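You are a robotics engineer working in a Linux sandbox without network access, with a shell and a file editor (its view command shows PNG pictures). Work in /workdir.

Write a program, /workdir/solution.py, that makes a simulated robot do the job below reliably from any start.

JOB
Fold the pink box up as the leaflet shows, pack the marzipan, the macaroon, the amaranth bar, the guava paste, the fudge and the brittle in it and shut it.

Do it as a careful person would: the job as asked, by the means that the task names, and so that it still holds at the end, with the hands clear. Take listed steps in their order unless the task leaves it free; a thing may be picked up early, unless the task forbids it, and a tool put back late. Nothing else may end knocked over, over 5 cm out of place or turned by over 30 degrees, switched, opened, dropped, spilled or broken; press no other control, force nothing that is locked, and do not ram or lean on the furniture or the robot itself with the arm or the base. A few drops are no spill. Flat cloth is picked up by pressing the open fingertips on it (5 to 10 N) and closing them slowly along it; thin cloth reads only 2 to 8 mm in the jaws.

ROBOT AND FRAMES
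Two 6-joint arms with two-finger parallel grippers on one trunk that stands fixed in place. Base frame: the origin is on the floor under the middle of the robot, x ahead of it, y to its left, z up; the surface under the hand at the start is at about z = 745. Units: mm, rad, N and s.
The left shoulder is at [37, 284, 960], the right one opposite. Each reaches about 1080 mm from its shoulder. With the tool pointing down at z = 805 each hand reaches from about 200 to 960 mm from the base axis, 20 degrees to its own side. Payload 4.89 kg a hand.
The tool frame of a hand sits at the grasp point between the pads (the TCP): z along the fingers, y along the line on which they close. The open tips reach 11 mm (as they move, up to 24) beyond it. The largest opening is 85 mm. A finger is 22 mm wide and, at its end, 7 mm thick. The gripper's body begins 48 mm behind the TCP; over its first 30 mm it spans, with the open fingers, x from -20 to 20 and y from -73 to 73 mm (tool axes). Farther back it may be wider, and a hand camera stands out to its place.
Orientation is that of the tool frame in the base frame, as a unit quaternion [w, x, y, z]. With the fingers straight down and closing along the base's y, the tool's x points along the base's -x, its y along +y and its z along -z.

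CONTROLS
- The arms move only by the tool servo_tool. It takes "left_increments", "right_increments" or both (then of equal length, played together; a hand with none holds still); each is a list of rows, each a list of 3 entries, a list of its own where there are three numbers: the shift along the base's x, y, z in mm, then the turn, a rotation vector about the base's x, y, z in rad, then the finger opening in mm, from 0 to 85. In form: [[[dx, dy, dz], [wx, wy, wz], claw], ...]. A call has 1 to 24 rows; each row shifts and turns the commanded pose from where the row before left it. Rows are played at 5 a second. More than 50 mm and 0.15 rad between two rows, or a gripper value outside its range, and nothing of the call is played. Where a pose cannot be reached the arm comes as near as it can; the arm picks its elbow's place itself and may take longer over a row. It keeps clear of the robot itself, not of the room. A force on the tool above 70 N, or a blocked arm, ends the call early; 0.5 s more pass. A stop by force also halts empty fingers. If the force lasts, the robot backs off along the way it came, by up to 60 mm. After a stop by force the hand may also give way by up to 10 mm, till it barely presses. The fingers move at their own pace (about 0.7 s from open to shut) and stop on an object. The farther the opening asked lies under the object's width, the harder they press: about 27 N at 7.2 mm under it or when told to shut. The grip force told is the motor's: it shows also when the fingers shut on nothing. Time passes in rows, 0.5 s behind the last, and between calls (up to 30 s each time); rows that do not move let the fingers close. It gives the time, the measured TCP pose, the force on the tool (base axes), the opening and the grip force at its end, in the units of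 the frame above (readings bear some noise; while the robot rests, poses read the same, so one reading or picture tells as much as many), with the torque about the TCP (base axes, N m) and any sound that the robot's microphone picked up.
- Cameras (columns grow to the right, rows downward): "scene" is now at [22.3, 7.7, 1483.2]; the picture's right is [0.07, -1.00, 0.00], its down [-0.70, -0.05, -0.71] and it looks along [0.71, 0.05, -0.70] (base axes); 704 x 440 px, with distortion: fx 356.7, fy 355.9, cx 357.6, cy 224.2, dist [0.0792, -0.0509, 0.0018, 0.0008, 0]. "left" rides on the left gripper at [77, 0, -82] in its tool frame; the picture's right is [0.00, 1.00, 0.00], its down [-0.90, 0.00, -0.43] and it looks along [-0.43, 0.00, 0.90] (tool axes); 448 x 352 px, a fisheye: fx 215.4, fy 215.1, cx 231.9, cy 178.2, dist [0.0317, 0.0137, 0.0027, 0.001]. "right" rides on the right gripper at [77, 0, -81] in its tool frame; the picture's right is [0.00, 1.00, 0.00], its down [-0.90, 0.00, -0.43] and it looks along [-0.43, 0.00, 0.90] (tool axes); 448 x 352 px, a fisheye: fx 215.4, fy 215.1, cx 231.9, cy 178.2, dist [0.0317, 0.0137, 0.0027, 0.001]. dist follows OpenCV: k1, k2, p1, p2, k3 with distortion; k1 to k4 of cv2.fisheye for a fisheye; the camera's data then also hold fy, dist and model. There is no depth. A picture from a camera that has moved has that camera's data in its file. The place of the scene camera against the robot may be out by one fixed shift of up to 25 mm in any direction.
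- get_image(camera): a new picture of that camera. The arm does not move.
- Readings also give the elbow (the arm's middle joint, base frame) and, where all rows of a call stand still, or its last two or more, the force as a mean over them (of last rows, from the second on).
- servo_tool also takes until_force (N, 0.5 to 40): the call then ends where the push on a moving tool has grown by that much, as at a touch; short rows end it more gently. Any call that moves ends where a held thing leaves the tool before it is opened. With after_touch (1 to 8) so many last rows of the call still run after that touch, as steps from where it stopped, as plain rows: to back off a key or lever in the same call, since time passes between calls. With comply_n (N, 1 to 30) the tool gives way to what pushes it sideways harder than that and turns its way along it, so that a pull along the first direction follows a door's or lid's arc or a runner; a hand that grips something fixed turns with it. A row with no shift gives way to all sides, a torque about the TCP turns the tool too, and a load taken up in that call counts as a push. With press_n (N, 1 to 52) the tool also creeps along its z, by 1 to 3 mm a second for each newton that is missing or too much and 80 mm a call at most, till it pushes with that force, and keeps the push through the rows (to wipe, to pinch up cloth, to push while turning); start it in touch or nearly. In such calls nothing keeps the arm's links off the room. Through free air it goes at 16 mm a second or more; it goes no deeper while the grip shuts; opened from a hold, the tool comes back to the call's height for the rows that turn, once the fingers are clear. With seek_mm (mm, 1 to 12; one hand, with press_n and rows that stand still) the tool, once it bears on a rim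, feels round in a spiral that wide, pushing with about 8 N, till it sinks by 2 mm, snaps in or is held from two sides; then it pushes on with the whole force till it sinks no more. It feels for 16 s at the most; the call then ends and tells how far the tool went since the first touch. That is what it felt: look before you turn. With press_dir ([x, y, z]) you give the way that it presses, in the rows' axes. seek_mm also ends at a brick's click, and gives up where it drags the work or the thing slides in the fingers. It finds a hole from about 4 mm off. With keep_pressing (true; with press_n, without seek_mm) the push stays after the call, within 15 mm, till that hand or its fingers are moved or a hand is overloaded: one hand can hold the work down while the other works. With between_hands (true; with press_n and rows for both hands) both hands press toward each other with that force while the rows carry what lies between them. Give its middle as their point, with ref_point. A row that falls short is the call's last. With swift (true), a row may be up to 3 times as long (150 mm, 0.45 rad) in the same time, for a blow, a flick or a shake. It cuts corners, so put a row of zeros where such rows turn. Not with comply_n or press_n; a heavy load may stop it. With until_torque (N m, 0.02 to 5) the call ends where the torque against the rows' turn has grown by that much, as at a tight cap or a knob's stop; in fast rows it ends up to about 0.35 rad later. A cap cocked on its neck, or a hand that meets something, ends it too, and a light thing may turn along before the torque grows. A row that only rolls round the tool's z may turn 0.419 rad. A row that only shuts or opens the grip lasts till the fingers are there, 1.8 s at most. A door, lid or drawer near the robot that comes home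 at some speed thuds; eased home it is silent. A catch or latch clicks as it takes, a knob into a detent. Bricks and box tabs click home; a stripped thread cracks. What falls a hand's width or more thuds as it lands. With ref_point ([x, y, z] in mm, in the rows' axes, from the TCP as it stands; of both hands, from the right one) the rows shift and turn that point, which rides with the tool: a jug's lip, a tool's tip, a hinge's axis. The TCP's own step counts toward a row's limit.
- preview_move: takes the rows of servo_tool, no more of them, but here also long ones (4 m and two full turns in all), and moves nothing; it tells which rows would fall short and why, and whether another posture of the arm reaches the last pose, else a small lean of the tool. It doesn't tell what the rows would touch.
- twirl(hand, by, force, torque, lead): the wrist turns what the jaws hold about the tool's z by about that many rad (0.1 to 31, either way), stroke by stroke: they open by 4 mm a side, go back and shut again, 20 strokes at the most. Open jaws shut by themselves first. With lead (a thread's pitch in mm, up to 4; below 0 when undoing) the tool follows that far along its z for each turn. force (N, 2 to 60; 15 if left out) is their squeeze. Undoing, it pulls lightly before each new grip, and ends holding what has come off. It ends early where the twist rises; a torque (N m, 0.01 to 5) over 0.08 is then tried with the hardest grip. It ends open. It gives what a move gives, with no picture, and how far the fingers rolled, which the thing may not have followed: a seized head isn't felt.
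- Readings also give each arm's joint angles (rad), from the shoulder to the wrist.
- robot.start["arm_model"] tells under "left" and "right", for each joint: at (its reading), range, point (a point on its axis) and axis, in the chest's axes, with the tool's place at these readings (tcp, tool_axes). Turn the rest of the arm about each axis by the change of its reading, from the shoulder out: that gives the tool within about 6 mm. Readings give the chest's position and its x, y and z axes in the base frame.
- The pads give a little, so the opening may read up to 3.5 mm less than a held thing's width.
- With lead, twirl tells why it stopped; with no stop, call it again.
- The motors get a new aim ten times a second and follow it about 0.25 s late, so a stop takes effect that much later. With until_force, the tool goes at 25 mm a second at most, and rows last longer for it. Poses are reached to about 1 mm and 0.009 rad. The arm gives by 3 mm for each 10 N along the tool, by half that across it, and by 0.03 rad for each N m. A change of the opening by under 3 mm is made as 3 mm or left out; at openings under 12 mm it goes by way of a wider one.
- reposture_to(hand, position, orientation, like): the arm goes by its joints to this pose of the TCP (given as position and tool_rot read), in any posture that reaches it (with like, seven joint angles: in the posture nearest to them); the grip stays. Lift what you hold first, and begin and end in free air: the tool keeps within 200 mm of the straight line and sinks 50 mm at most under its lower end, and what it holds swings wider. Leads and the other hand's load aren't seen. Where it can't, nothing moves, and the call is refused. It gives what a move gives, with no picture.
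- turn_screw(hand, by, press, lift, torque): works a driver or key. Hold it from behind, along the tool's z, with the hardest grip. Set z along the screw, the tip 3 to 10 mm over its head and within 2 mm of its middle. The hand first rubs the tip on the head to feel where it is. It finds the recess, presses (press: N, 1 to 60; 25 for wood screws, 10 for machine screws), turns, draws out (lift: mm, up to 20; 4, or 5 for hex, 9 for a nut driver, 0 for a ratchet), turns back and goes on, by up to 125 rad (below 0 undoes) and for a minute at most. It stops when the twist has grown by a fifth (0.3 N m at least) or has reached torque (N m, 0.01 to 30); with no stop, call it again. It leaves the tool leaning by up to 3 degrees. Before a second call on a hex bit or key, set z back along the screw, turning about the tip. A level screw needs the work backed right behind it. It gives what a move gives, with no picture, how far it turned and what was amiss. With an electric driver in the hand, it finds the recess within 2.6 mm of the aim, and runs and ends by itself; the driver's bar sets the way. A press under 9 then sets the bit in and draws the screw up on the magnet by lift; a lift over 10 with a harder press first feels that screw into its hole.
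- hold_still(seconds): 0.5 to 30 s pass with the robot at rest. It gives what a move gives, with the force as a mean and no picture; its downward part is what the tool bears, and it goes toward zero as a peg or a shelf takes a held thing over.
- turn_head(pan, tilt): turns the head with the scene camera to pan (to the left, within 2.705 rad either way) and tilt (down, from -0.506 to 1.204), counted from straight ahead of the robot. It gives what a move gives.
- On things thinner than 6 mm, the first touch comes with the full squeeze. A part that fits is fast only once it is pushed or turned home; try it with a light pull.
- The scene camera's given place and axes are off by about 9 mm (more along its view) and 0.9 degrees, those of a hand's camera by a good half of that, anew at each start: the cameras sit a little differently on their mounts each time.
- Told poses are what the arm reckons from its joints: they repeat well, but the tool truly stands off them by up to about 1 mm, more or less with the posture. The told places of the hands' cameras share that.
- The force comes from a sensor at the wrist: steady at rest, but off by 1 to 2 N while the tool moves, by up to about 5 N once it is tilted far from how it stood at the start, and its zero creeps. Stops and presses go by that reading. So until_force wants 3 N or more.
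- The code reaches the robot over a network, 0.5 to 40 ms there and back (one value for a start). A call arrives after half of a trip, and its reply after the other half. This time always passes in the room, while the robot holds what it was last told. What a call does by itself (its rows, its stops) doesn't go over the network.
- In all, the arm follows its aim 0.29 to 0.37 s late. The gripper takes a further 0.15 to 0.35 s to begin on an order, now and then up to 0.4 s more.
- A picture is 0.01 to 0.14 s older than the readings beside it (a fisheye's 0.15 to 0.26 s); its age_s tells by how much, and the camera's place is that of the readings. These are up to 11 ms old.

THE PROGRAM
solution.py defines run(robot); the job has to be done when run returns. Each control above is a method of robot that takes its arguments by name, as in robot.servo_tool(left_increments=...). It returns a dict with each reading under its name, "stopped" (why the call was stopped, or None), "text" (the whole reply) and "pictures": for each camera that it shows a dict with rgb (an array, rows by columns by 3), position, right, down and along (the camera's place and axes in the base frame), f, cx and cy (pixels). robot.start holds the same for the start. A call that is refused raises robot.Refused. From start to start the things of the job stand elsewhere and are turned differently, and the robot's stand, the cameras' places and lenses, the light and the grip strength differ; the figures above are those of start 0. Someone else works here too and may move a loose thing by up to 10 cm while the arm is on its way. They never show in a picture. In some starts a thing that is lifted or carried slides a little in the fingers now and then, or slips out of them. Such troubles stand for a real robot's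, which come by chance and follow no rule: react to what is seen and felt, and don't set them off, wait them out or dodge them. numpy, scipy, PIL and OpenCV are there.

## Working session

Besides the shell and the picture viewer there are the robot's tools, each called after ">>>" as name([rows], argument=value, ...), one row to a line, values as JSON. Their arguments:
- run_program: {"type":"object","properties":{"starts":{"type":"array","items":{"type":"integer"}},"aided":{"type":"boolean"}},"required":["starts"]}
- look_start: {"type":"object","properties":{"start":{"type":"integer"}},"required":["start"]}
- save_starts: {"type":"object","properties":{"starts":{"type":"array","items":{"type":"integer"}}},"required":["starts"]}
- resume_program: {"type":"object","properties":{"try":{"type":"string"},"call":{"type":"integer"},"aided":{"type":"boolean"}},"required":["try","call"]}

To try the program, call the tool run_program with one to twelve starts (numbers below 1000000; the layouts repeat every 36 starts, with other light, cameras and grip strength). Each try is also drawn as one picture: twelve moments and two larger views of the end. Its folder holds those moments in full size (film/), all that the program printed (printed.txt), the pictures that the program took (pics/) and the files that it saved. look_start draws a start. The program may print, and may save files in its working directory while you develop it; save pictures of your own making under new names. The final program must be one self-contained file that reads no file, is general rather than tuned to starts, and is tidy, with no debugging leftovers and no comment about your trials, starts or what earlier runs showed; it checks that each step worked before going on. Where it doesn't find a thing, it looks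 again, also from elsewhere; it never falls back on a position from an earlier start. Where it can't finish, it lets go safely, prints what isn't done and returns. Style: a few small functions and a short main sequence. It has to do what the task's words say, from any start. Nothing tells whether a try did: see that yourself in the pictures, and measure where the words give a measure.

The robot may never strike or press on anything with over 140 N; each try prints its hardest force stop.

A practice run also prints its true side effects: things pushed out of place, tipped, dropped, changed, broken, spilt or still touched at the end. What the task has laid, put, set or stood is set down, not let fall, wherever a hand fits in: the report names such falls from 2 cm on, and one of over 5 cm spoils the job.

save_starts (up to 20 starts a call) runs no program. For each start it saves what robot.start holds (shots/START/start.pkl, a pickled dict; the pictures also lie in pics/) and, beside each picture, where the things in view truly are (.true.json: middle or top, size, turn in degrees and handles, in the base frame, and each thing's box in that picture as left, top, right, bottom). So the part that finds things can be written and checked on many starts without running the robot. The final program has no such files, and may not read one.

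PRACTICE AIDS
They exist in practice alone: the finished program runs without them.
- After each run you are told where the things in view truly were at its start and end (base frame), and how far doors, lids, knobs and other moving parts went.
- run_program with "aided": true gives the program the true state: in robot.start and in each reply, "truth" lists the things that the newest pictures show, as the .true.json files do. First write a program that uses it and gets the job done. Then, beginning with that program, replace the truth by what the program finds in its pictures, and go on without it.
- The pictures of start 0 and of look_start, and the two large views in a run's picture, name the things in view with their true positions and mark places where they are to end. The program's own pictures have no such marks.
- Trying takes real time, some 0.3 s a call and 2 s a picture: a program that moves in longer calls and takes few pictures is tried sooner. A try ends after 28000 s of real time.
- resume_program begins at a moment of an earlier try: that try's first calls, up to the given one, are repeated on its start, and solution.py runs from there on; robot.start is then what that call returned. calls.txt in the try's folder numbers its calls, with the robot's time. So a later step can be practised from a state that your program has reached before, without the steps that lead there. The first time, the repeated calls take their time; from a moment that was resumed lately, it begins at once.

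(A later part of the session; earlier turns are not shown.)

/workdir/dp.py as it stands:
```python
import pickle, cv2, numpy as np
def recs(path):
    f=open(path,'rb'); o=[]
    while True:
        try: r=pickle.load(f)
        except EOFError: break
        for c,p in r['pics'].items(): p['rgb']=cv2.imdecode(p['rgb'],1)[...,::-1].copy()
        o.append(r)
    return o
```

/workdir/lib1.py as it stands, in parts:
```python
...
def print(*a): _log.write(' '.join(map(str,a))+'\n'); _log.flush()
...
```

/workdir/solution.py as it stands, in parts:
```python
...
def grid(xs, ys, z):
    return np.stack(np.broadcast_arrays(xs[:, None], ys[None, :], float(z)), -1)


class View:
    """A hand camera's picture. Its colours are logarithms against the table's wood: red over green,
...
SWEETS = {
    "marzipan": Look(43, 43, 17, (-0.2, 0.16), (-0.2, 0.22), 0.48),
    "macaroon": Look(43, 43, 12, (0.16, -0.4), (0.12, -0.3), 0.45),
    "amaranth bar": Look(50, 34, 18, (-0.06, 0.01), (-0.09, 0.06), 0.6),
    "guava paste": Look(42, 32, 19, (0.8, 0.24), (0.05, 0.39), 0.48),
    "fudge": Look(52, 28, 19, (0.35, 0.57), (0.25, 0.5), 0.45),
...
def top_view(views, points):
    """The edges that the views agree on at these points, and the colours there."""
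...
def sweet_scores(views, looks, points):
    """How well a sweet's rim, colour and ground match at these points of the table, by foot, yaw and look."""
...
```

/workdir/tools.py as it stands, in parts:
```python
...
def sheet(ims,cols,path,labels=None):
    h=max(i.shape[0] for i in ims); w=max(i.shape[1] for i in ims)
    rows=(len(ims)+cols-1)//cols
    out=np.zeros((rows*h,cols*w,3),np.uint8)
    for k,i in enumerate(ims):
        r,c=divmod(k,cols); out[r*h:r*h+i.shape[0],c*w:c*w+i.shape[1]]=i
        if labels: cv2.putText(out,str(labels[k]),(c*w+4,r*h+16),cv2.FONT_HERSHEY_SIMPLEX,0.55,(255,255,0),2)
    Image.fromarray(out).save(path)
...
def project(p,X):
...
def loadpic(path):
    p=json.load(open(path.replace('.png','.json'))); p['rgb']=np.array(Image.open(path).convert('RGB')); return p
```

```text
truly, at the start (base frame, mm): pink box middle [789.0, 146.0, 746.0], turned -30.0 degrees; marzipan middle [785.0, -156.0, 762.0], turned 10.0 degrees; pink box inside top [790.0, 147.0, 748.0], turned -30.0 degrees; macaroon middle [792.0, -228.0, 764.0], turned 3.0 degrees; amaranth bar middle [862.0, -149.0, 763.0], turned 12.0 degrees; guava paste middle [869.0, -220.0, 763.0], turned 10.0 degrees; fudge middle [940.0, -141.0, 763.0], turned 3.0 degrees; brittle middle [947.0, -212.0, 762.0], turned 12.0 degrees; pink box left front ear middle [627.0, 98.0, 746.0], turned to -0.0 degrees (shut 90.0, open 0.0); pink box left side middle [688.0, 204.0, 746.0], turned to -0.0 degrees (shut 90.0, open 0.0); pink box front wall middle [728.0, 40.0, 746.0], turned to -0.0 degrees (shut 90.0, open 0.0); pink box wall top middle [714.0, 16.0, 746.0], turned to -0.0 degrees (shut 90.0, open 0.0); pink box inner wall middle [700.0, -8.0, 746.0], turned to -0.0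 degrees (shut 90.0, open 0.0); pink box left back ear middle [749.0, 309.0, 746.0], turned to 0.0 degrees (shut 90.0, open 0.0); sweets board middle [866.0, -184.0, 749.0], turned -84.0 degrees; pink box back wall middle [850.0, 251.0, 746.0], turned to -0.0 degrees (shut 90.0, open 0.0)
truly, at the end (base frame, mm): pink box middle [745.0, 174.0, 746.0], turned 23.0 degrees; pink box inside top [744.0, 175.0, 748.0], turned 23.0 degrees; pink box wall top middle [781.0, 87.0, 796.0], turned to 90.8 degrees (shut 90.0, open 0.0); pink box front wall middle [783.0, 84.0, 772.0], turned to 89.4 degrees (shut 90.0, open 0.0); pink box inner wall middle [780.0, 91.0, 772.0], turned to 88.4 degrees (shut 90.0, open 0.0); pink box lid middle [743.0, 178.0, 793.0], turned to 91.7 degrees (shut 90.0, open 0.0); sweets board middle [866.0, -184.0, 749.0], turned -84.0 degrees; pink box left lid wing middle [665.0, 142.0, 773.0], turned to 94.0 degrees (shut 90.0, open 0.0); pink box left side middle [661.0, 138.0, 772.0], turned to 89.4 degrees (shut 90.0, open 0.0); pink box right side middle [830.0, 209.0, 772.0], turned to 89.4 degrees (shut 90.0, open 0.0); pink box back wall middle [708.0, 262.0, 772.0], turned to 90.3 degrees (shut 90.0, open 0.0); box leaflet middle [1188.0, 81.0, 878.0], turned -87.0 degrees
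truly, parts that move: pink box left front ear turns from 90 (shut) to 0 (open) degrees: -0 at the start, -7.5 to 159.2 on the way, 89.6 at the end; pink box left side turns from 90 (shut) to 0 (open) degrees: -0 at the start, -0 to 138.2 on the way, 89.4 at the end; pink box front wall turns from 90 (shut) to 0 (open) degrees: -0 at the start, -0 to 91.6 on the way, 89.4 at the end; pink box wall top turns from 90 (shut) to 0 (open) degrees: -0 at the start, -0.2 to 94 on the way, 90.8 at the end; pink box inner wall turns from 90 (shut) to 0 (open) degrees: -0 at the start, -0 to 122.1 on the way, 88.4 at the end; pink box left back ear turns from 90 (shut) to 0 (open) degrees: 0 at the start, -7.4 to 162.2 on the way, 86.1 at the end; pink box back wall turns from 90 (shut) to 0 (open) degrees: -0 at the start, -0.5 to 90.3 on the way, 90.3 at the end; pink box right front ear turns from 90 (shut) to 0 (open) degrees: -0 at the start, -5.5 to 160 on the way, 89.6 at the end
The box is folded, packed and shut.

start 321: the program ran to its end; ended at 620 s after 350 calls; force stops 0; side effects: none; picture: runs/039_start321/film.png
truly, at the start (base frame, mm): pink box middle [812.0, 199.0, 746.0], turned 3.0 degrees; marzipan middle [875.0, -142.0, 762.0], turned -158.0 degrees; pink box inside top [812.0, 201.0, 748.0], turned 3.0 degrees; macaroon middle [853.0, -74.0, 764.0], turned -165.0 degrees; amaranth bar middle [801.0, -167.0, 763.0], turned -156.0 degrees; guava paste middle [779.0, -98.0, 763.0], turned -158.0 degrees; fudge middle [727.0, -191.0, 763.0], turned -165.0 degrees; brittle middle [705.0, -123.0, 762.0], turned -156.0 degrees; pink box left side middle [696.0, 193.0, 746.0], turned to 0.0 degrees (shut 90.0, open 0.0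); pink box left back ear middle [690.0, 314.0, 746.0], turned to 0.0 degrees (shut 90.0, open 0.0); pink box left front ear middle [702.0, 71.0, 746.0], turned to -0.0 degrees (shut 90.0, open 0.0); pink box left lid wing middle [693.0, 435.0, 746.0], turned to 0.0 degrees (shut 90.0, open 0.0); pink box back wall middle [806.0, 321.0, 746.0], turned to -0.0 degrees (shut 90.0, open 0.0); pink box front wall middle [818.0, 77.0, 746.0], turned to -0.0 degrees (shut 90.0, open 0.0); pink box lid middle [800.0, 437.0, 746.0], turned to 0.0 degrees (shut 90.0, open 0.0); pink box wall top middle [820.0, 49.0, 746.0], turned to -0.0 degrees (shut 90.0, open 0.0)
truly, at the end (base frame, mm): pink box middle [709.0, 175.0, 746.0], turned 17.0 degrees; pink box wall top middle [736.0, 86.0, 796.0], turned to 93.0 degrees (shut 90.0, open 0.0); pink box front wall middle [737.0, 83.0, 772.0], turned to 89.4 degrees (shut 90.0, open 0.0); pink box lid flap middle [734.0, 94.0, 779.0], turned to 88.0 degrees (shut 90.0, open 0.0); pink box inner wall middle [735.0, 89.0, 772.0], turned to 86.2 degrees (shut 90.0, open 0.0); sweets board middle [790.0, -133.0, 749.0], turned 108.0 degrees; pink box lid middle [707.0, 182.0, 798.0], turned to 91.5 degrees (shut 90.0, open 0.0); pink box left lid wing middle [627.0, 154.0, 779.0], turned to 95.2 degrees (shut 90.0, open 0.0); pink box left side middle [621.0, 149.0, 772.0], turned to 89.5 degrees (shut 90.0, open 0.0); pink box right side middle [797.0, 202.0, 772.0], turned to 89.5 degrees (shut 90.0, open 0.0); pink box back wall middle [681.0, 269.0, 772.0], turned to 87.4 degrees (shut 90.0, open 0.0); teal t-shirt middle [976.0, -362.0, 781.0], its own corners (two of the hem, then the upper outer ends) [[981.0, -441.0,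 750.0], [972.0, -369.0, 750.0], [1074.0, -313.0, 750.0], [899.0, -417.0, 750.0]], the middle of its top edge [999.0, -278.0, 754.0], 21% lying open
truly, parts that move: pink box left side turns from 90 (shut) to 0 (open) degrees: 0 at the start, 0 to 138.2 on the way, 89.5 at the end; pink box left back ear turns from 90 (shut) to 0 (open) degrees: 0 at the start, -7.6 to 160.6 on the way, 85.3 at the end; pink box left front ear turns from 90 (shut) to 0 (open) degrees: -0 at the start, -7.6 to 160.3 on the way, 89.6 at the end; pink box left lid wing turns from 90 (shut) to 0 (open) degrees: 0 at the start, -0.1 to 167 on the way, 95.2 at the end; pink box back wall turns from 90 (shut) to 0 (open) degrees: -0 at the start, -0.4 to 87.4 on the way, 87.4 at the end; pink box front wall turns from 90 (shut) to 0 (open) degrees: -0 at the start, -0.4 to 91.5 on the way, 89.4 at the end; pink box lid turns from 90 (shut) to 0 (open) degrees: 0 at the start, -0.7 to 91.7 on the way, 91.5 at the end; pink box wall top turns from 90 (shut) to 0 (open) degrees: -0 at the start, -0.1 to 93.3 on the way, 93 at the end
The box is folded, packed and shut.

start 324: the program ran to its end; ended at 598 s after 326 calls; force stops 0; side effects: none; picture: runs/039_start324/film.png
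truly, at the start (base frame, mm): pink box middle [745.0, 204.0, 746.0], turned -7.0 degrees; marzipan middle [713.0, -93.0, 762.0], turned 10.0 degrees; pink box inside top [746.0, 206.0, 748.0], turned -7.0 degrees; macaroon middle [720.0, -164.0, 764.0], turned 3.0 degrees; amaranth bar middle [791.0, -85.0, 763.0], turned 12.0 degrees; guava paste middle [798.0, -157.0, 763.0], turned 10.0 degrees; fudge middle [868.0, -77.0, 763.0], turned 3.0 degrees; brittle middle [875.0, -149.0, 762.0], turned 12.0 degrees; pink box left side middle [630.0, 218.0, 746.0], turned to 0.0 degrees (shut 90.0, open 0.0); pink box left back ear middle [644.0, 338.0, 746.0], turned to 0.0 degrees (shut 90.0, open 0.0); pink box left front ear middle [615.0, 96.0, 746.0], turned to -0.0 degrees (shut 90.0, open 0.0); pink box back wall middle [760.0, 325.0, 746.0], turned to -0.0 degrees (shut 90.0, open 0.0); sweets board middle [794.0, -121.0, 749.0], turned -84.0 degrees; pink box left lid wing middle [668.0, 456.0, 746.0], turned to 0.0 degrees (shut 90.0, open 0.0); pink box front wall middle [731.0, 83.0, 746.0], turned to -0.0 degrees (shut 90.0, open 0.0); pink box wall top middle [728.0, 55.0, 746.0], turned to -0.0 degrees (shut 90.0, open 0.0)
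truly, at the end (base frame, mm): pink box middle [705.0, 174.0, 746.0], turned 17.0 degrees; pink box wall top middle [733.0, 85.0, 796.0], turned to 94.3 degrees (shut 90.0, open 0.0); pink box front wall middle [734.0, 81.0, 772.0], turned to 89.5 degrees (shut 90.0, open 0.0); pink box lid flap middle [730.0, 93.0, 780.0], turned to 88.2 degrees (shut 90.0, open 0.0); pink box inner wall middle [732.0, 88.0, 771.0], turned to 84.9 degrees (shut 90.0, open 0.0); sweets board middle [794.0, -121.0, 749.0], turned -84.0 degrees; pink box lid middle [703.0, 181.0, 799.0], turned to 91.2 degrees (shut 90.0, open 0.0); pink box left lid wing middle [622.0, 152.0, 779.0], turned to 94.2 degrees (shut 90.0, open 0.0); pink box left side middle [617.0, 147.0, 772.0], turned to 89.7 degrees (shut 90.0, open 0.0); pink box right side middle [792.0, 201.0, 772.0], turned to 89.7 degrees (shut 90.0, open 0.0); pink box back wall middle [676.0, 267.0, 772.0], turned to 87.4 degrees (shut 90.0, open 0.0); teal t-shirt middle [976.0, -362.0, 781.0], its own corners (two of the hem, then the upper outer ends) [[981.0, -441.0, 750.0], [972.0, -369.0, 750.0], [1074.0, -313.0, 750.0], [899.0, -417.0, 750.0]], the middle of its top edge [999.0, -278.0, 754.0], 21% lying open; box leaflet middle [1160.0, 101.0, 878.0], turned -70.0 degrees; washing tray middle [985.0, -365.0, 775.0], turned 0.0 degrees
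truly, parts that move: pink box left side turns from 90 (shut) to 0 (open) degrees: 0 at the start, 0 to 137.3 on the way, 89.7 at the end; pink box left back ear turns from 90 (shut) to 0 (open) degrees: 0 at the start, -5.5 to 159.6 on the way, 84.6 at the end; pink box left front ear turns from 90 (shut) to 0 (open) degrees: -0 at the start, -5.6 to 158.2 on the way, 89.6 at the end; pink box back wall turns from 90 (shut) to 0 (open) degrees: -0 at the start, -0.1 to 87.4 on the way, 87.4 at the end; pink box left lid wing turns from 90 (shut) to 0 (open) degrees: 0 at the start, 0 to 168 on the way, 94.2 at the end; pink box front wall turns from 90 (shut) to 0 (open) degrees: -0 at the start, -0 to 91.4 on the way, 89.5 at the end; pink box wall top turns from 90 (shut) to 0 (open) degrees: -0 at the start, -0.2 to 94.4 on the way, 94.3 at the end; pink box inner wall turns from 90 (shut) to 0 (open) degrees: 0 at the start, 0 to 109.1 on the way, 84.9 at the end
The box is folded, packed and shut.

start 327: the program ran to its end; ended at 580 s after 311 calls; force stops 0; side effects: none; picture: runs/039_start327/film.png
truly, at the start (base frame, mm): pink box middle [824.0, 229.0, 746.0], turned -5.0 degrees; marzipan middle [856.0, -78.0, 762.0], turned -3.0 degrees; pink box inside top [824.0, 231.0, 748.0], turned -5.0 degrees; macaroon middle [846.0, -150.0, 764.0], turned -10.0 degrees; amaranth bar middle [933.0, -88.0, 763.0], turned -1.0 degrees; guava paste middle [924.0, -160.0, 763.0], turned -3.0 degrees; fudge middle [1010.0, -98.0, 763.0], turned -10.0 degrees; brittle middle [1001.0, -169.0, 762.0], turned -1.0 degrees; pink box left side middle [707.0, 238.0, 746.0], turned to 0.0 degrees (shut 90.0, open 0.0); pink box left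 front ear middle [698.0, 116.0, 746.0], turned to -0.0 degrees (shut 90.0, open 0.0); pink box left back ear middle [717.0, 359.0, 746.0], turned to 0.0 degrees (shut 90.0, open 0.0); pink box front wall middle [814.0, 108.0, 746.0], turned to -0.0 degrees (shut 90.0, open 0.0); pink box wall top middle [812.0, 79.0, 746.0], turned to -0.0 degrees (shut 90.0, open 0.0); pink box inner wall middle [809.0, 51.0, 746.0], turned to 0.0 degrees (shut 90.0, open 0.0); pink box back wall middle [833.0, 350.0, 746.0], turned to -0.0 degrees (shut 90.0, open 0.0); pink box left lid wing middle [736.0, 478.0, 746.0], turned to 0.0 degrees (shut 90.0, open 0.0)
truly, at the end (base frame, mm): pink box middle [704.0, 173.0, 746.0], turned 17.0 degrees; pink box wall top middle [731.0, 84.0, 796.0], turned to 91.4 degrees (shut 90.0, open 0.0); pink box front wall middle [732.0, 80.0, 772.0], turned to 89.4 degrees (shut 90.0, open 0.0); pink box lid flap middle [728.0, 92.0, 778.0], turned to 87.8 degrees (shut 90.0, open 0.0); pink box inner wall middle [730.0, 87.0, 772.0], turned to 87.7 degrees (shut 90.0, open 0.0); pink box lid middle [702.0, 180.0, 798.0], turned to 91.8 degrees (shut 90.0, open 0.0); pink box left lid wing middle [621.0, 152.0, 778.0], turned to 94.4 degrees (shut 90.0, open 0.0); pink box left side middle [616.0, 147.0, 772.0], turned to 89.8 degrees (shut 90.0, open 0.0); pink box right side middle [792.0, 200.0, 772.0], turned to 89.4 degrees (shut 90.0, open 0.0); sweets board middle [928.0, -124.0, 749.0], turned -97.0 degrees; pink box back wall middle [676.0, 267.0, 772.0], turned to 87.4 degrees (shut 90.0, open 0.0); teal t-shirt middle [976.0, -362.0, 781.0], its own corners (two of the hem, then the upper outer ends) [[981.0, -441.0, 750.0],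 [972.0, -369.0, 750.0], [1074.0, -313.0, 750.0], [899.0, -417.0, 750.0]], the middle of its top edge [999.0, -278.0, 754.0], 21% lying open
truly, parts that move: pink box left side turns from 90 (shut) to 0 (open) degrees: 0 at the start, 0 to 137.7 on the way, 89.8 at the end; pink box left front ear turns from 90 (shut) to 0 (open) degrees: -0 at the start, -6.4 to 159 on the way, 89.6 at the end; pink box left back ear turns from 90 (shut) to 0 (open) degrees: 0 at the start, -6.4 to 161 on the way, 85.4 at the end; pink box front wall turns from 90 (shut) to 0 (open) degrees: -0 at the start, -0 to 91.7 on the way, 89.4 at the end; pink box wall top turns from 90 (shut) to 0 (open) degrees: -0 at the start, -0.1 to 94.2 on the way, 91.4 at the end; pink box inner wall turns from 90 (shut) to 0 (open) degrees: 0 at the start, 0 to 117.5 on the way, 87.7 at the end; pink box back wall turns from 90 (shut) to 0 (open) degrees: -0 at the start, -0.1 to 87.4 on the way, 87.4 at the end; pink box left lid wing turns from 90 (shut) to 0 (open) degrees: 0 at the start, 0 to 166.5 on the way, 94.4 at the end
The box is folded, packed and shut.

start 330: the program ran to its end; ended at 597 s after 331 calls; force stops 0; side effects: none; picture: runs/039_start330/film.png
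truly, at the start (base frame, mm): pink box middle [822.0, 276.0, 746.0], turned -9.0 degrees; marzipan middle [828.0, -149.0, 762.0], turned -178.0 degrees; pink box inside top [822.0, 278.0, 748.0], turned -9.0 degrees; macaroon middle [830.0, -77.0, 764.0], turned 175.0 degrees; amaranth bar middle [750.0, -147.0, 763.0], turned -176.0 degrees; guava paste middle [752.0, -75.0, 763.0], turned -178.0 degrees; fudge middle [672.0, -145.0, 763.0], turned 175.0 degrees; brittle middle [674.0, -73.0, 762.0], turned -176.0 degrees; pink box left front ear middle [689.0, 173.0, 746.0], turned to -0.0 degrees (shut 90.0, open 0.0); pink box left side middle [707.0, 294.0, 746.0], turned to 0.0 degrees (shut 90.0, open 0.0); pink box front wall middle [804.0, 156.0, 746.0], turned to -0.0 degrees (shut 90.0, open 0.0); pink box wall top middle [800.0, 128.0, 746.0], turned to -0.0 degrees (shut 90.0, open 0.0); pink box inner wall middle [796.0, 100.0, 746.0], turned to -0.0 degrees (shut 90.0, open 0.0); pink box left back ear middle [725.0, 414.0, 746.0], turned to 0.0 degrees (shut 90.0, open 0.0); pink box back wall middle [840.0, 397.0, 746.0], turned to -0.0 degrees (shut 90.0, open 0.0); pink box right front ear middle [919.0, 138.0, 746.0], turned to -0.0 degrees (shut 90.0, open 0.0)
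truly, at the end (base frame, mm): pink box middle [754.0, 177.0, 746.0], turned 22.0 degrees; pink box wall top middle [790.0, 91.0, 796.0], turned to 92.1 degrees (shut 90.0, open 0.0); pink box front wall middle [791.0, 87.0, 772.0], turned to 89.4 degrees (shut 90.0, open 0.0); pink box lid flap middle [787.0, 98.0, 780.0], turned to 88.0 degrees (shut 90.0, open 0.0); pink box inner wall middle [789.0, 94.0, 772.0], turned to 87.0 degrees (shut 90.0, open 0.0); sweets board middle [751.0, -111.0, 749.0], turned 88.0 degrees; pink box lid middle [752.0, 184.0, 798.0], turned to 91.4 degrees (shut 90.0, open 0.0); pink box left lid wing middle [674.0, 148.0, 779.0], turned to 93.3 degrees (shut 90.0, open 0.0); pink box left side middle [670.0, 142.0, 772.0], turned to 89.4 degrees (shut 90.0, open 0.0); pink box right side middle [839.0, 212.0, 772.0], turned to 89.4 degrees (shut 90.0, open 0.0); pink box back wall middle [717.0, 267.0, 772.0], turned to 87.4 degrees (shut 90.0, open 0.0); teal t-shirt middle [1026.0, -312.0, 781.0], its own corners (two of the hem, then the upper outer ends) [[1031.0, -391.0, 750.0], [1022.0, -319.0, 750.0], [1124.0, -263.0, 750.0], [949.0, -367.0, 750.0]], the middle of its top edge [1049.0, -228.0, 754.0], 21% lying open; washing tray middle [1035.0, -315.0, 775.0], turned 0.0 degrees
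truly, parts that move: pink box left front ear turns from 90 (shut) to 0 (open) degrees: -0 at the start, -8.4 to 159.7 on the way, 89.6 at the end; pink box left side turns from 90 (shut) to 0 (open) degrees: 0 at the start, 0 to 138.6 on the way, 89.4 at the end; pink box front wall turns from 90 (shut) to 0 (open) degrees: -0 at the start, -0 to 91.4 on the way, 89.4 at the end; pink box wall top turns from 90 (shut) to 0 (open) degrees: -0 at the start, -0.1 to 96.6 on the way, 92.1 at the end; pink box inner wall turns from 90 (shut) to 0 (open) degrees: -0 at the start, -0 to 109.1 on the way, 87 at the end; pink box left back ear turns from 90 (shut) to 0 (open) degrees: 0 at the start, -8.4 to 163.6 on the way, 85.3 at the end; pink box back wall turns from 90 (shut) to 0 (open) degrees: -0 at the start, -0.2 to 87.4 on the way, 87.4 at the end; pink box right front ear turns from 90 (shut) to 0 (open) degrees: -0 at the start, -4.6 to 156.8 on the way, 89.6 at the end
The box is folded, packed and shut.

start 333: the program ran to its end; ended at 572 s after 309 calls; force stops 0; side effects: none; picture: runs/039_start333/film.png
truly, at the start (base frame, mm): pink box middle [838.0, 219.0, 746.0], turned -17.0 degrees; marzipan middle [742.0, -111.0, 762.0], turned 13.0 degrees; pink box inside top [839.0, 221.0, 748.0], turned -17.0 degrees; macaroon middle [754.0, -182.0, 764.0], turned 6.0 degrees; amaranth bar middle [819.0, -99.0, 763.0], turned 15.0 degrees; guava paste middle [831.0, -170.0, 763.0], turned 13.0 degrees; fudge middle [896.0, -86.0, 763.0], turned 6.0 degrees; brittle middle [908.0, -157.0, 762.0], turned 15.0 degrees; pink box left side middle [726.0, 253.0, 746.0], turned to 0.0 degrees (shut 90.0, open 0.0); pink box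 left front ear middle [692.0, 135.0, 746.0], turned to -0.0 degrees (shut 90.0, open 0.0); pink box left back ear middle [761.0, 369.0, 746.0], turned to 0.0 degrees (shut 90.0, open 0.0); pink box front wall middle [804.0, 103.0, 746.0], turned to -0.0 degrees (shut 90.0, open 0.0); pink box wall top middle [795.0, 75.0, 746.0], turned to -0.0 degrees (shut 90.0, open 0.0); pink box inner wall middle [788.0, 49.0, 746.0], turned to 0.0 degrees (shut 90.0, open 0.0); pink box back wall middle [873.0, 336.0, 746.0], turned to -0.0 degrees (shut 90.0, open 0.0); pink box left lid wing middle [805.0, 481.0, 746.0], turned to 0.0 degrees (shut 90.0, open 0.0)
truly, at the end (base frame, mm): pink box middle [747.0, 174.0, 746.0], turned 23.0 degrees; pink box wall top middle [783.0, 88.0, 797.0], turned to 87.5 degrees (shut 90.0, open 0.0); pink box front wall middle [784.0, 84.0, 772.0], turned to 89.4 degrees (shut 90.0, open 0.0); pink box lid flap middle [780.0, 95.0, 781.0], turned to 88.4 degrees (shut 90.0, open 0.0); pink box inner wall middle [782.0, 91.0, 772.0], turned to 91.7 degrees (shut 90.0, open 0.0); sweets board middle [825.0, -134.0, 749.0], turned -81.0 degrees; pink box lid middle [744.0, 180.0, 799.0], turned to 91.0 degrees (shut 90.0, open 0.0); pink box left lid wing middle [667.0, 144.0, 780.0], turned to 94.5 degrees (shut 90.0, open 0.0); pink box left side middle [662.0, 138.0, 772.0], turned to 89.4 degrees (shut 90.0, open 0.0); pink box right side middle [831.0, 209.0, 772.0], turned to 89.4 degrees (shut 90.0, open 0.0); pink box back wall middle [709.0, 264.0, 772.0], turned to 87.4 degrees (shut 90.0, open 0.0); box leaflet middle [1139.0, 184.0, 878.0], turned -89.0 degrees; teal t-shirt middle [1026.0, -362.0, 781.0], its own corners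 (two of the hem, then the upper outer ends) [[1031.0, -441.0, 750.0], [1022.0, -369.0, 750.0], [1124.0, -313.0, 750.0], [949.0, -417.0, 750.0]], the middle of its top edge [1049.0, -278.0, 754.0], 21% lying open; washing tray middle [1035.0, -365.0, 775.0], turned 0.0 degrees
truly, parts that move: pink box left side turns from 90 (shut) to 0 (open) degrees: 0 at the start, 0 to 137 on the way, 89.4 at the end; pink box left front ear turns from 90 (shut) to 0 (open) degrees: -0 at the start, -5.1 to 159.5 on the way, 89.6 at the end; pink box left back ear turns from 90 (shut) to 0 (open) degrees: 0 at the start, -5.1 to 160.5 on the way, 85.9 at the end; pink box front wall turns from 90 (shut) to 0 (open) degrees: -0 at the start, -0 to 91.7 on the way, 89.4 at the end; pink box wall top turns from 90 (shut) to 0 (open) degrees: -0 at the start, -0.1 to 90.6 on the way, 87.5 at the end; pink box inner wall turns from 90 (shut) to 0 (open) degrees: 0 at the start, 0 to 122.2 on the way, 91.7 at the end; pink box back wall turns from 90 (shut) to 0 (open) degrees: -0 at the start, -0.3 to 87.4 on the way, 87.4 at the end; pink box left lid wing turns from 90 (shut) to 0 (open) degrees: 0 at the start, 0 to 167 on the way, 94.5 at the end
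The box is folded, packed and shut.
```

View /workdir/runs/039_start315/film.png

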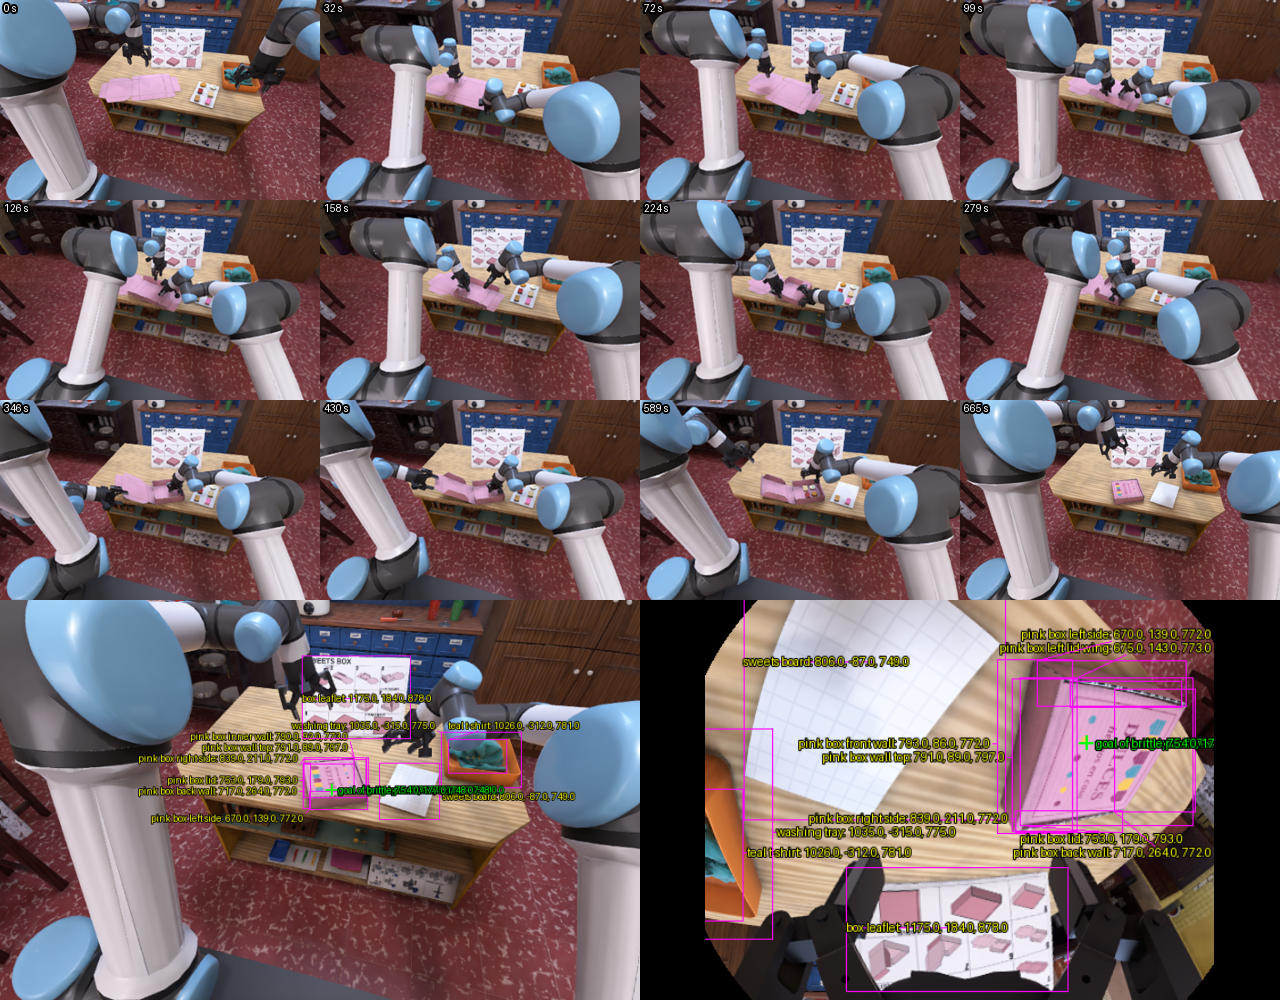

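```bash
cd /workdir; ls runs/039_start306/pics | tail -24; ls runs/039_start315/pics | tail -6; cat tools.py | head -60
```

```text
340_right.json
340_right.png
342_right.json
342_right.png
344_right.json
344_right.png
346_right.json
346_right.png
348_right.json
348_right.png
350_right.json
350_right.png
353_right.json
353_right.png
355_right.json
355_right.png
357_right.json
357_right.png
359_right.json
359_right.png
361_right.json
361_right.png
363_right.json
363_right.png
411_right.json
411_right.png
425_right.json
425_right.png
426_left.json
426_left.png
import numpy as np, pickle, json, cv2
from PIL import Image, ImageDraw
def load(s): return pickle.load(open(f'/workdir/shots/{s}/start.pkl','rb'))
def truth(s,c='scene'): return json.load(open(f'/workdir/shots/{s}/pics/000_{c}.true.json'))['things']
def sheet(ims,cols,path,labels=None):
    h=max(i.shape[0] for i in ims); w=max(i.shape[1] for i in ims)
    rows=(len(ims)+cols-1)//cols
    out=np.zeros((rows*h,cols*w,3),np.uint8)
    for k,i in enumerate(ims):
        r,c=divmod(k,cols); out[r*h:r*h+i.shape[0],c*w:c*w+i.shape[1]]=i
        if labels: cv2.putText(out,str(labels[k]),(c*w+4,r*h+16),cv2.FONT_HERSHEY_SIMPLEX,0.55,(255,255,0),2)
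    Image.fromarray(out).save(path)
def up(i,k): return cv2.resize(i,None,fx=k,fy=k,interpolation=cv2.INTER_CUBIC)
def rays(p,uv):
    uv=np.asarray(uv,float).reshape(-1,1,2)
    K=np.array([[p['f'],0,p['cx']],[0,p['fy'],p['cy']],[0,0,1.]])
    d=np.array(p['dist'],float)
    n=(cv2.fisheye.undistortPoints(uv,K,d) if p['model']=='fisheye' else cv2.undistortPoints(uv,K,d)).reshape(-1,2)
    R=np.array([p['right'],p['down'],p['along']])
    return np.c_[n,np.ones(len(n))]@R
def onplane(p,uv,z):
    r=rays(p,uv); o=np.array(p['position'])
    return o+r*((z-o[2])/r[:,2])[:,None]
def project(p,X):
    X=np.asarray(X,float); sh=X.shape[:-1]
    R=np.array([p['right'],p['down'],p['along']])
    c=(X.reshape(-1,3)-np.array(p['position']))@R.T
    d=p['dist']
    if p['model']=='fisheye':
        r=np.hypot(c[:,0],c[:,1])+1e-9; th=np.arctan2(r,c[:,2]); t2=th*th
        td=th*(1+t2*(d[0]+t2*(d[1]+t2*(d[2]+t2*d[3]))))
        x,y=c[:,0]/r*td,c[:,1]/r*td
    else:
        z=np.maximum(c[:,2],1e-3)
        a,b=c[:,0]/z,c[:,1]/z; r2=np.minimum(a*a+b*b,2.5)
        k=1+r2*(d[0]+r2*(d[1]+r2*d[4]))
        x=a*k+2*d[2]*a*b+d[3]*(r2+2*a*a); y=b*k+d[2]*(r2+2*b*b)+2*d[3]*a*b
    return np.c_[p['f']*x+p['cx'],p['fy']*y+p['cy']].reshape(*sh,2)
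def ortho(p,o,ex,ey,w,h,s=1.0):
    """picture of plane o + u ex + v ey, s px per mm"""
    u,v=np.meshgrid(np.arange(int(w*s))/s,np.arange(int(h*s))/s)
    X=np.array(o)+u[...,None]*np.array(ex)+v[...,None]*np.array(ey)
    uv=project(p,X).astype(np.float32)
    return cv2.remap(p['rgb'],uv[...,0],uv[...,1],cv2.INTER_CUBIC)
def loadpic(path):
    p=json.load(open(path.replace('.png','.json'))); p['rgb']=np.array(Image.open(path).convert('RGB')); return p
```

```bash
cd /workdir; cat > s20.py <<'E'
import sys,glob,numpy as np
from tools import *
run=sys.argv[1]; n=int(sys.argv[2]); k=int(sys.argv[3]) if len(sys.argv)>3 else 12
F=[f for f in sorted(glob.glob(f'runs/{run}/pics/*.png')) if 'scene' not in f and int(f.split('/')[-1][:3])>=n][:k]
sheet([loadpic(f)['rgb'] for f in F],4,'/tmp/a.png',[f.split('/')[-1] for f in F])
E
ls runs/039_start306/pics/*.png | sed 's/.*\///;s/.png//' | tr '\n' ' '; python s20.py 039_start306 316 12
```

```text
000_left 000_right 000_scene 002_left 003_right 005_left 006_right 009_left 010_right 013_left 014_right 017_left 018_right 027_left 028_right 036_left 037_right 046_left 047_right 050_left 051_right 053_left 054_right 057_left 058_right 067_left 068_right 078_left 086_left 103_left 109_left 114_left 120_right 128_right 134_right 138_right 156_right 165_right 188_right 189_left 195_right 196_left 204_left 211_left 227_left 242_left 254_left 260_right 262_right 264_right 277_right 279_right 281_right 294_right 296_right 298_right 312_right 314_right 316_right 330_right 332_right 334_right 336_right 338_right 340_right 342_right 344_right 346_right 348_right 350_right 353_right 355_right 357_right 359_right 361_right 363_right 
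```

View /tmp/a.png

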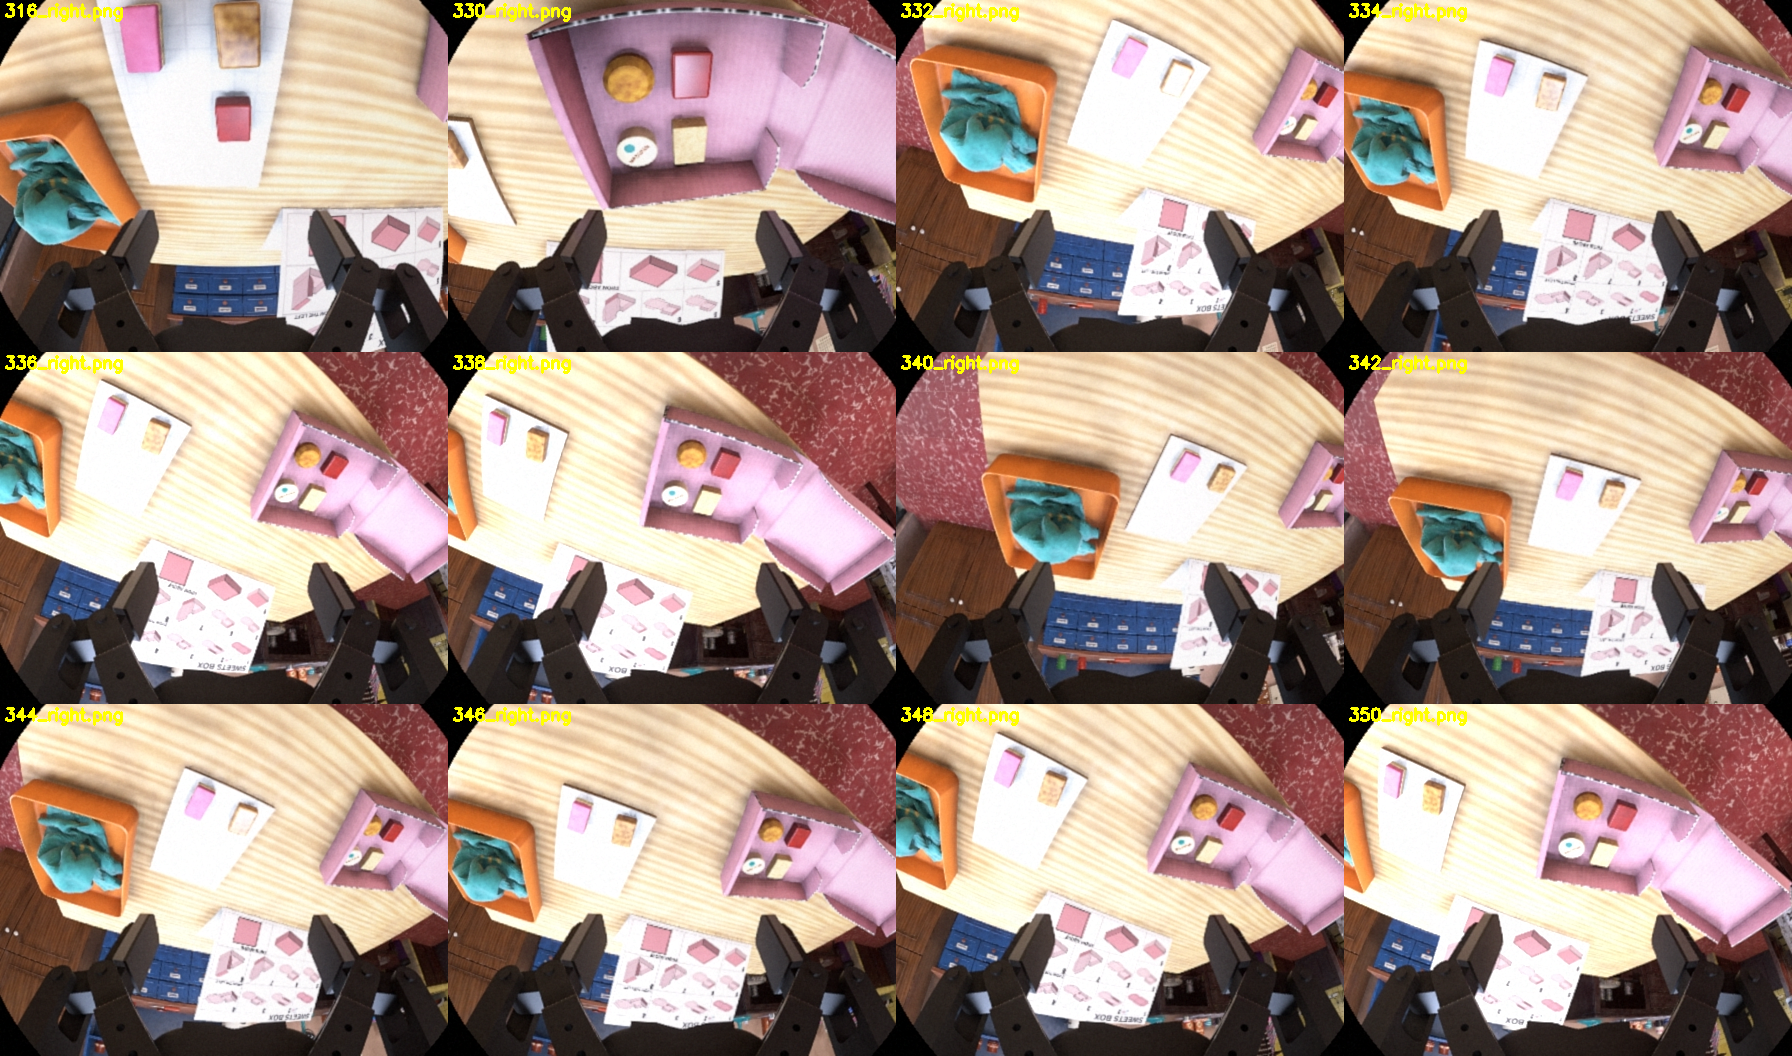

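```bash
cd /workdir; cat s4.py; cat s5.py; cat > s21.py <<'E'
import sys,glob,numpy as np,cv2
from tools import *
import solution as S
run='039_start306'
F=[f for f in sorted(glob.glob(f'runs/{run}/pics/*right.png'))]
woods=[]; V={}
for f in F: V[int(f.split('/')[-1][:3])]=S.View(loadpic(f),np.zeros(6),woods,580)
print(np.median(woods,0))
T={'fudge':(784,-167),'brittle':(787,-95)}
for ks in ((3,6),(9+1,14),(314,316),(332,334),(336,338),(344,346),(348,350)):
    views=[V[k] for k in ks]; o=str(ks)
    for n,c in T.items():
        steps=np.arange(-50,51,2); pts=S.grid(c[0]+steps,c[1]+steps,0)
        sc=S.sweet_scores(views,[S.SWEETS[n]],pts); k=max(sc,key=lambda k:sc[k][18:33,18:33].max())
        e,t=S.top_view(views,pts+S.UP*(745+9+17)); at=np.unravel_index(sc[k][18:33,18:33].argmax(),(15,15)); at=(at[0]+18,at[1]+18)
        uv=views[0].project(np.array([[*pts[at][:2],771.]]))[0].astype(int)
        o+=f" | {n} {sc[k][at]+S.SWEETS[n].least_score:.2f} {k[:2]} tint {cv2.blur(t,(9,9))[at].round(2)} rgb {views[0].picture['rgb'][uv[1]-2:uv[1]+3,uv[0]-2:uv[0]+3].mean((0,1)).round()}"
    print(o)
E
python s21.py
```

```text
# builds the test cases
import sys, glob, pickle, numpy as np, cv2
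from dp import recs
exec(''.join(open(f'/workdir/src/{n}.py').read() for n in ('a_core','b_see')))
N=["marzipan","macaroon","amaranth bar","guava paste","fudge","brittle"]
cases=[]
def tr(r): return {n:(vec(*r['truth'][n]['centre']),r['truth'][n]['yaw']) for n in N if n in r['truth']}
def pic(r): p=dict(r['pics']['right']); p.pop('truth'); p['rgb']=cv2.imencode('.png',p['rgb'])[1]; return p
for d in sorted(sum([glob.glob(f'runs/{k}*/data.pkl') for k in sys.argv[1:]],[])):
    R=recs(d); run=d.split('/')[1]
    if len(R)<2 or 'state' not in R[0] or R[0]['state']['mounts'] is None or R[0]['t']>10: print('skip',d); continue
    W=[]; [View(r['pics']['right'],np.zeros(6),W,r['state']['edge']) for r in R[:30] if 'right' in r['pics']]; n0=len(cases)
    m=R[-1]['state']['mounts']['right']; t=R[1]['truth']['pink box']
    cases.append(dict(run=run,kind='survey',t=R[1]['t'],pics=[pic(r) for r in R[:2]],mount=np.zeros(6),edge=R[0]['state']['edge'],truth=tr(R[1]),place=vec(*t['centre'][:2],t['yaw']),folds={},packed={},middle=(R[0]['state']['edge']+210,-130),reach=220))
    cal=[k for k,r in enumerate(R) if np.any(r['state']['mounts']['right'])]
    if cal:
        k=cal[0]; st=R[k]['state']
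        cases.append(dict(run=run,kind='stock',t=R[k-1]['t'],pics=[pic(r) for r in R[:2]+R[k-3:k]],mount=m,edge=st['edge'],truth=tr(R[k-1]),place=st['place'],folds={},packed={},middle=(st['edge']+210,-130),reach=220))
    for k in range(len(R)-1):
        a,b=R[k],R[k+1]
        if list(a['pics'])==['right']==list(b['pics']) and ('flap',0) in a['state']['folds']:
            pa,pb=(vec(*r['pics']['right']['position']) for r in (a,b))
            if np.linalg.norm(pa-pb-(0,0,65))<8:
                st=b['state']; p=b['pics']['right']
                Rt=np.array([p['right'],p['down'],p['along']]); tool=np.array([[0,1,0],[-.9,0,-.43],[-.43,0,.9]]); turn=Rt.T@tool
                tcp=pb-turn@(77,0,-81); mid=tcp+turn[:,2]*31
                cases.append(dict(run=run,kind='close',t=b['t'],pics=[pic(a),pic(b)],mount=m,edge=st['edge'],truth=tr(b),place=st['place'],folds=st['folds'],packed=dict(st['packed']),middle=mid,reach=130))
    for c in cases[n0:]: c['woods']=W
pickle.dump(cases,open('/tmp/s4.pkl','wb')); print(len(cases))
import sys, pickle, numpy as np, cv2
from multiprocessing import Pool
from scipy.optimize import linear_sum_assignment
exec(''.join(open(f'/workdir/src/{n}.py').read() for n in ('a_core','b_see','b_sweets','b_eyes')))
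stock=lambda f:0
for a in sys.argv[1:]: exec(a)
C=pickle.load(open('/tmp/s4.pkl','rb'))
def one(c):
    cv2.setNumThreads(1)
    vs=[View({**p,'rgb':cv2.imdecode(p['rgb'],1)},c['mount'],list(c['woods']),c['edge']) for p in c['pics']]
    e=Eyes.__new__(Eyes); e.place,e.folds,e.packed,e.edge=c['place'],c['folds'],c['packed'],c['edge']
    if c["kind"]!="close": c["middle"],c["reach"]=RIGHT_SIDE,260
    names=[n for n in SWEETS if n not in c['packed']]
    f=find_sweets(vs,{n:[SWEETS[n]] for n in names},c['middle'],c['reach'],e.open_ground,{})
    o=[]
    for n in names:
        t,yaw=c['truth'][n]; d=np.linalg.norm(t[:2]-c['middle'][:2])
        o.append((n,d,)+((np.linalg.norm(f[n][0][:2]-t[:2]),f[n][3],wrap(f[n][1]-yaw,180) if f[n][1] is not None else 0,f[n][0][2]) if n in f else (None,0,0,0)))
    return o
if __name__=='__main__':
    with Pool(2) as P: O=P.map(one,C)
    for kind in ('survey','stock','close'):
        print(kind)
        for n in SWEETS:
            X=[(x,c) for o,c in zip(O,C) if c['kind']==kind for x in o if x[0]==n]
            main=[(x,c) for x,c in X if kind!='close' or x[1]<30]
            good=[x for x,c in main if x[2] is not None and x[2]<22]
            print(' ',n[:4],len(main),'min',np.sort([x[3] for x in good])[:3].round(2),'emax %.1f'%max(x[2] for x in good),'yaw %.0f'%max(abs(x[4]) for x in good),'missed',[(c['run'][9:],c['t']) for x,c in main if x[2] is None][:5],
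                  'WRONG',sorted([(round(float(x[3]),2),round(x[2]),c['run'][9:],c['t']) for x,c in X if x[2] is not None and x[2]>=22])[::-1][:5])
[ 0.11849298 -0.18810306  5.407258  ]
(3, 6) | fudge 0.33 (9, 170) tint [0.11 0.4 ] rgb [255. 203. 252.] | brittle 0.69 (9, 10) tint [-0.05  0.12] rgb [250. 232. 222.]
(10, 14) | fudge 0.09 (9, 170) tint [0.07 0.39] rgb [255. 206. 255.] | brittle 0.89 (9, 0) tint [ 0.01 -0.01] rgb [252. 220. 182.]
(314, 316) | fudge 0.82 (9, 0) tint [0.28 0.48] rgb [255. 183. 243.] | brittle 0.92 (9, 0) tint [ 0.09 -0.03] rgb [220. 176. 137.]
(332, 334) | fudge 0.29 (9, 170) tint [0.1 0.4] rgb [254. 205. 254.] | brittle 0.60 (9, 0) tint [-0.08  0.16] rgb [254. 254. 254.]
(336, 338) | fudge -0.73 (9, 170) tint [0.02 0.33] rgb [254. 218. 254.] | brittle 0.81 (9, 0) tint [ 0.01 -0.09] rgb [253. 222. 184.]
(344, 346) | fudge 0.15 (9, 0) tint [0.09 0.4 ] rgb [254. 195. 251.] | brittle 0.68 (9, 0) tint [-0.02  0.06] rgb [254. 249. 248.]
(348, 350) | fudge -0.38 (9, 170) tint [0.05 0.35] rgb [255. 203. 255.] | brittle 0.86 (9, 0) tint [ 0.03 -0.1 ] rgb [247. 206. 171.]
```

>>> save_starts(starts=[400,401,402,403,404,405,406,407,408,409,410,411,412,413,414,415,416,417,418,419])

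```text
shots/400: start.pkl, pics/000_scene.true.json, pics/000_right.true.json, pics/000_left.true.json
shots/401: start.pkl, pics/000_scene.true.json, pics/000_right.true.json, pics/000_left.true.json
shots/402: start.pkl, pics/000_scene.true.json, pics/000_right.true.json, pics/000_left.true.json
shots/403: start.pkl, pics/000_scene.true.json, pics/000_right.true.json, pics/000_left.true.json
shots/404: start.pkl, pics/000_scene.true.json, pics/000_right.true.json, pics/000_left.true.json
shots/405: start.pkl, pics/000_scene.true.json, pics/000_right.true.json, pics/000_left.true.json
shots/406: start.pkl, pics/000_scene.true.json, pics/000_right.true.json, pics/000_left.true.json
shots/407: start.pkl, pics/000_scene.true.json, pics/000_right.true.json, pics/000_left.true.json
shots/408: start.pkl, pics/000_scene.true.json, pics/000_right.true.json, pics/000_left.true.json
shots/409: start.pkl, pics/000_scene.true.json, pics/000_right.true.json, pics/000_left.true.json
shots/410: start.pkl, pics/000_scene.true.json, pics/000_right.true.json, pics/000_left.true.json
shots/411: start.pkl, pics/000_scene.true.json, pics/000_right.true.json, pics/000_left.true.json
shots/412: start.pkl, pics/000_scene.true.json, pics/000_right.true.json, pics/000_left.true.json
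shots/413: start.pkl, pics/000_scene.true.json, pics/000_right.true.json, pics/000_left.true.json
shots/414: start.pkl, pics/000_scene.true.json, pics/000_right.true.json, pics/000_left.true.json
shots/415: start.pkl, pics/000_scene.true.json, pics/000_right.true.json, pics/000_left.true.json
shots/416: start.pkl, pics/000_scene.true.json, pics/000_right.true.json, pics/000_left.true.json
shots/417: start.pkl, pics/000_scene.true.json, pics/000_right.true.json, pics/000_left.true.json
shots/418: start.pkl, pics/000_scene.true.json, pics/000_right.true.json, pics/000_left.true.json
shots/419: start.pkl, pics/000_scene.true.json, pics/000_right.true.json, pics/000_left.true.json
```

```bash
cd /workdir; ls shots | sort -n | tr '\n' ' '
```

```text
0 1 2 3 4 5 6 7 8 9 10 11 12 13 14 15 16 17 18 19 20 21 22 23 24 25 26 27 28 29 30 31 32 33 34 35 400 401 402 403 404 405 406 407 408 409 410 411 412 413 414 415 416 417 418 419 
```

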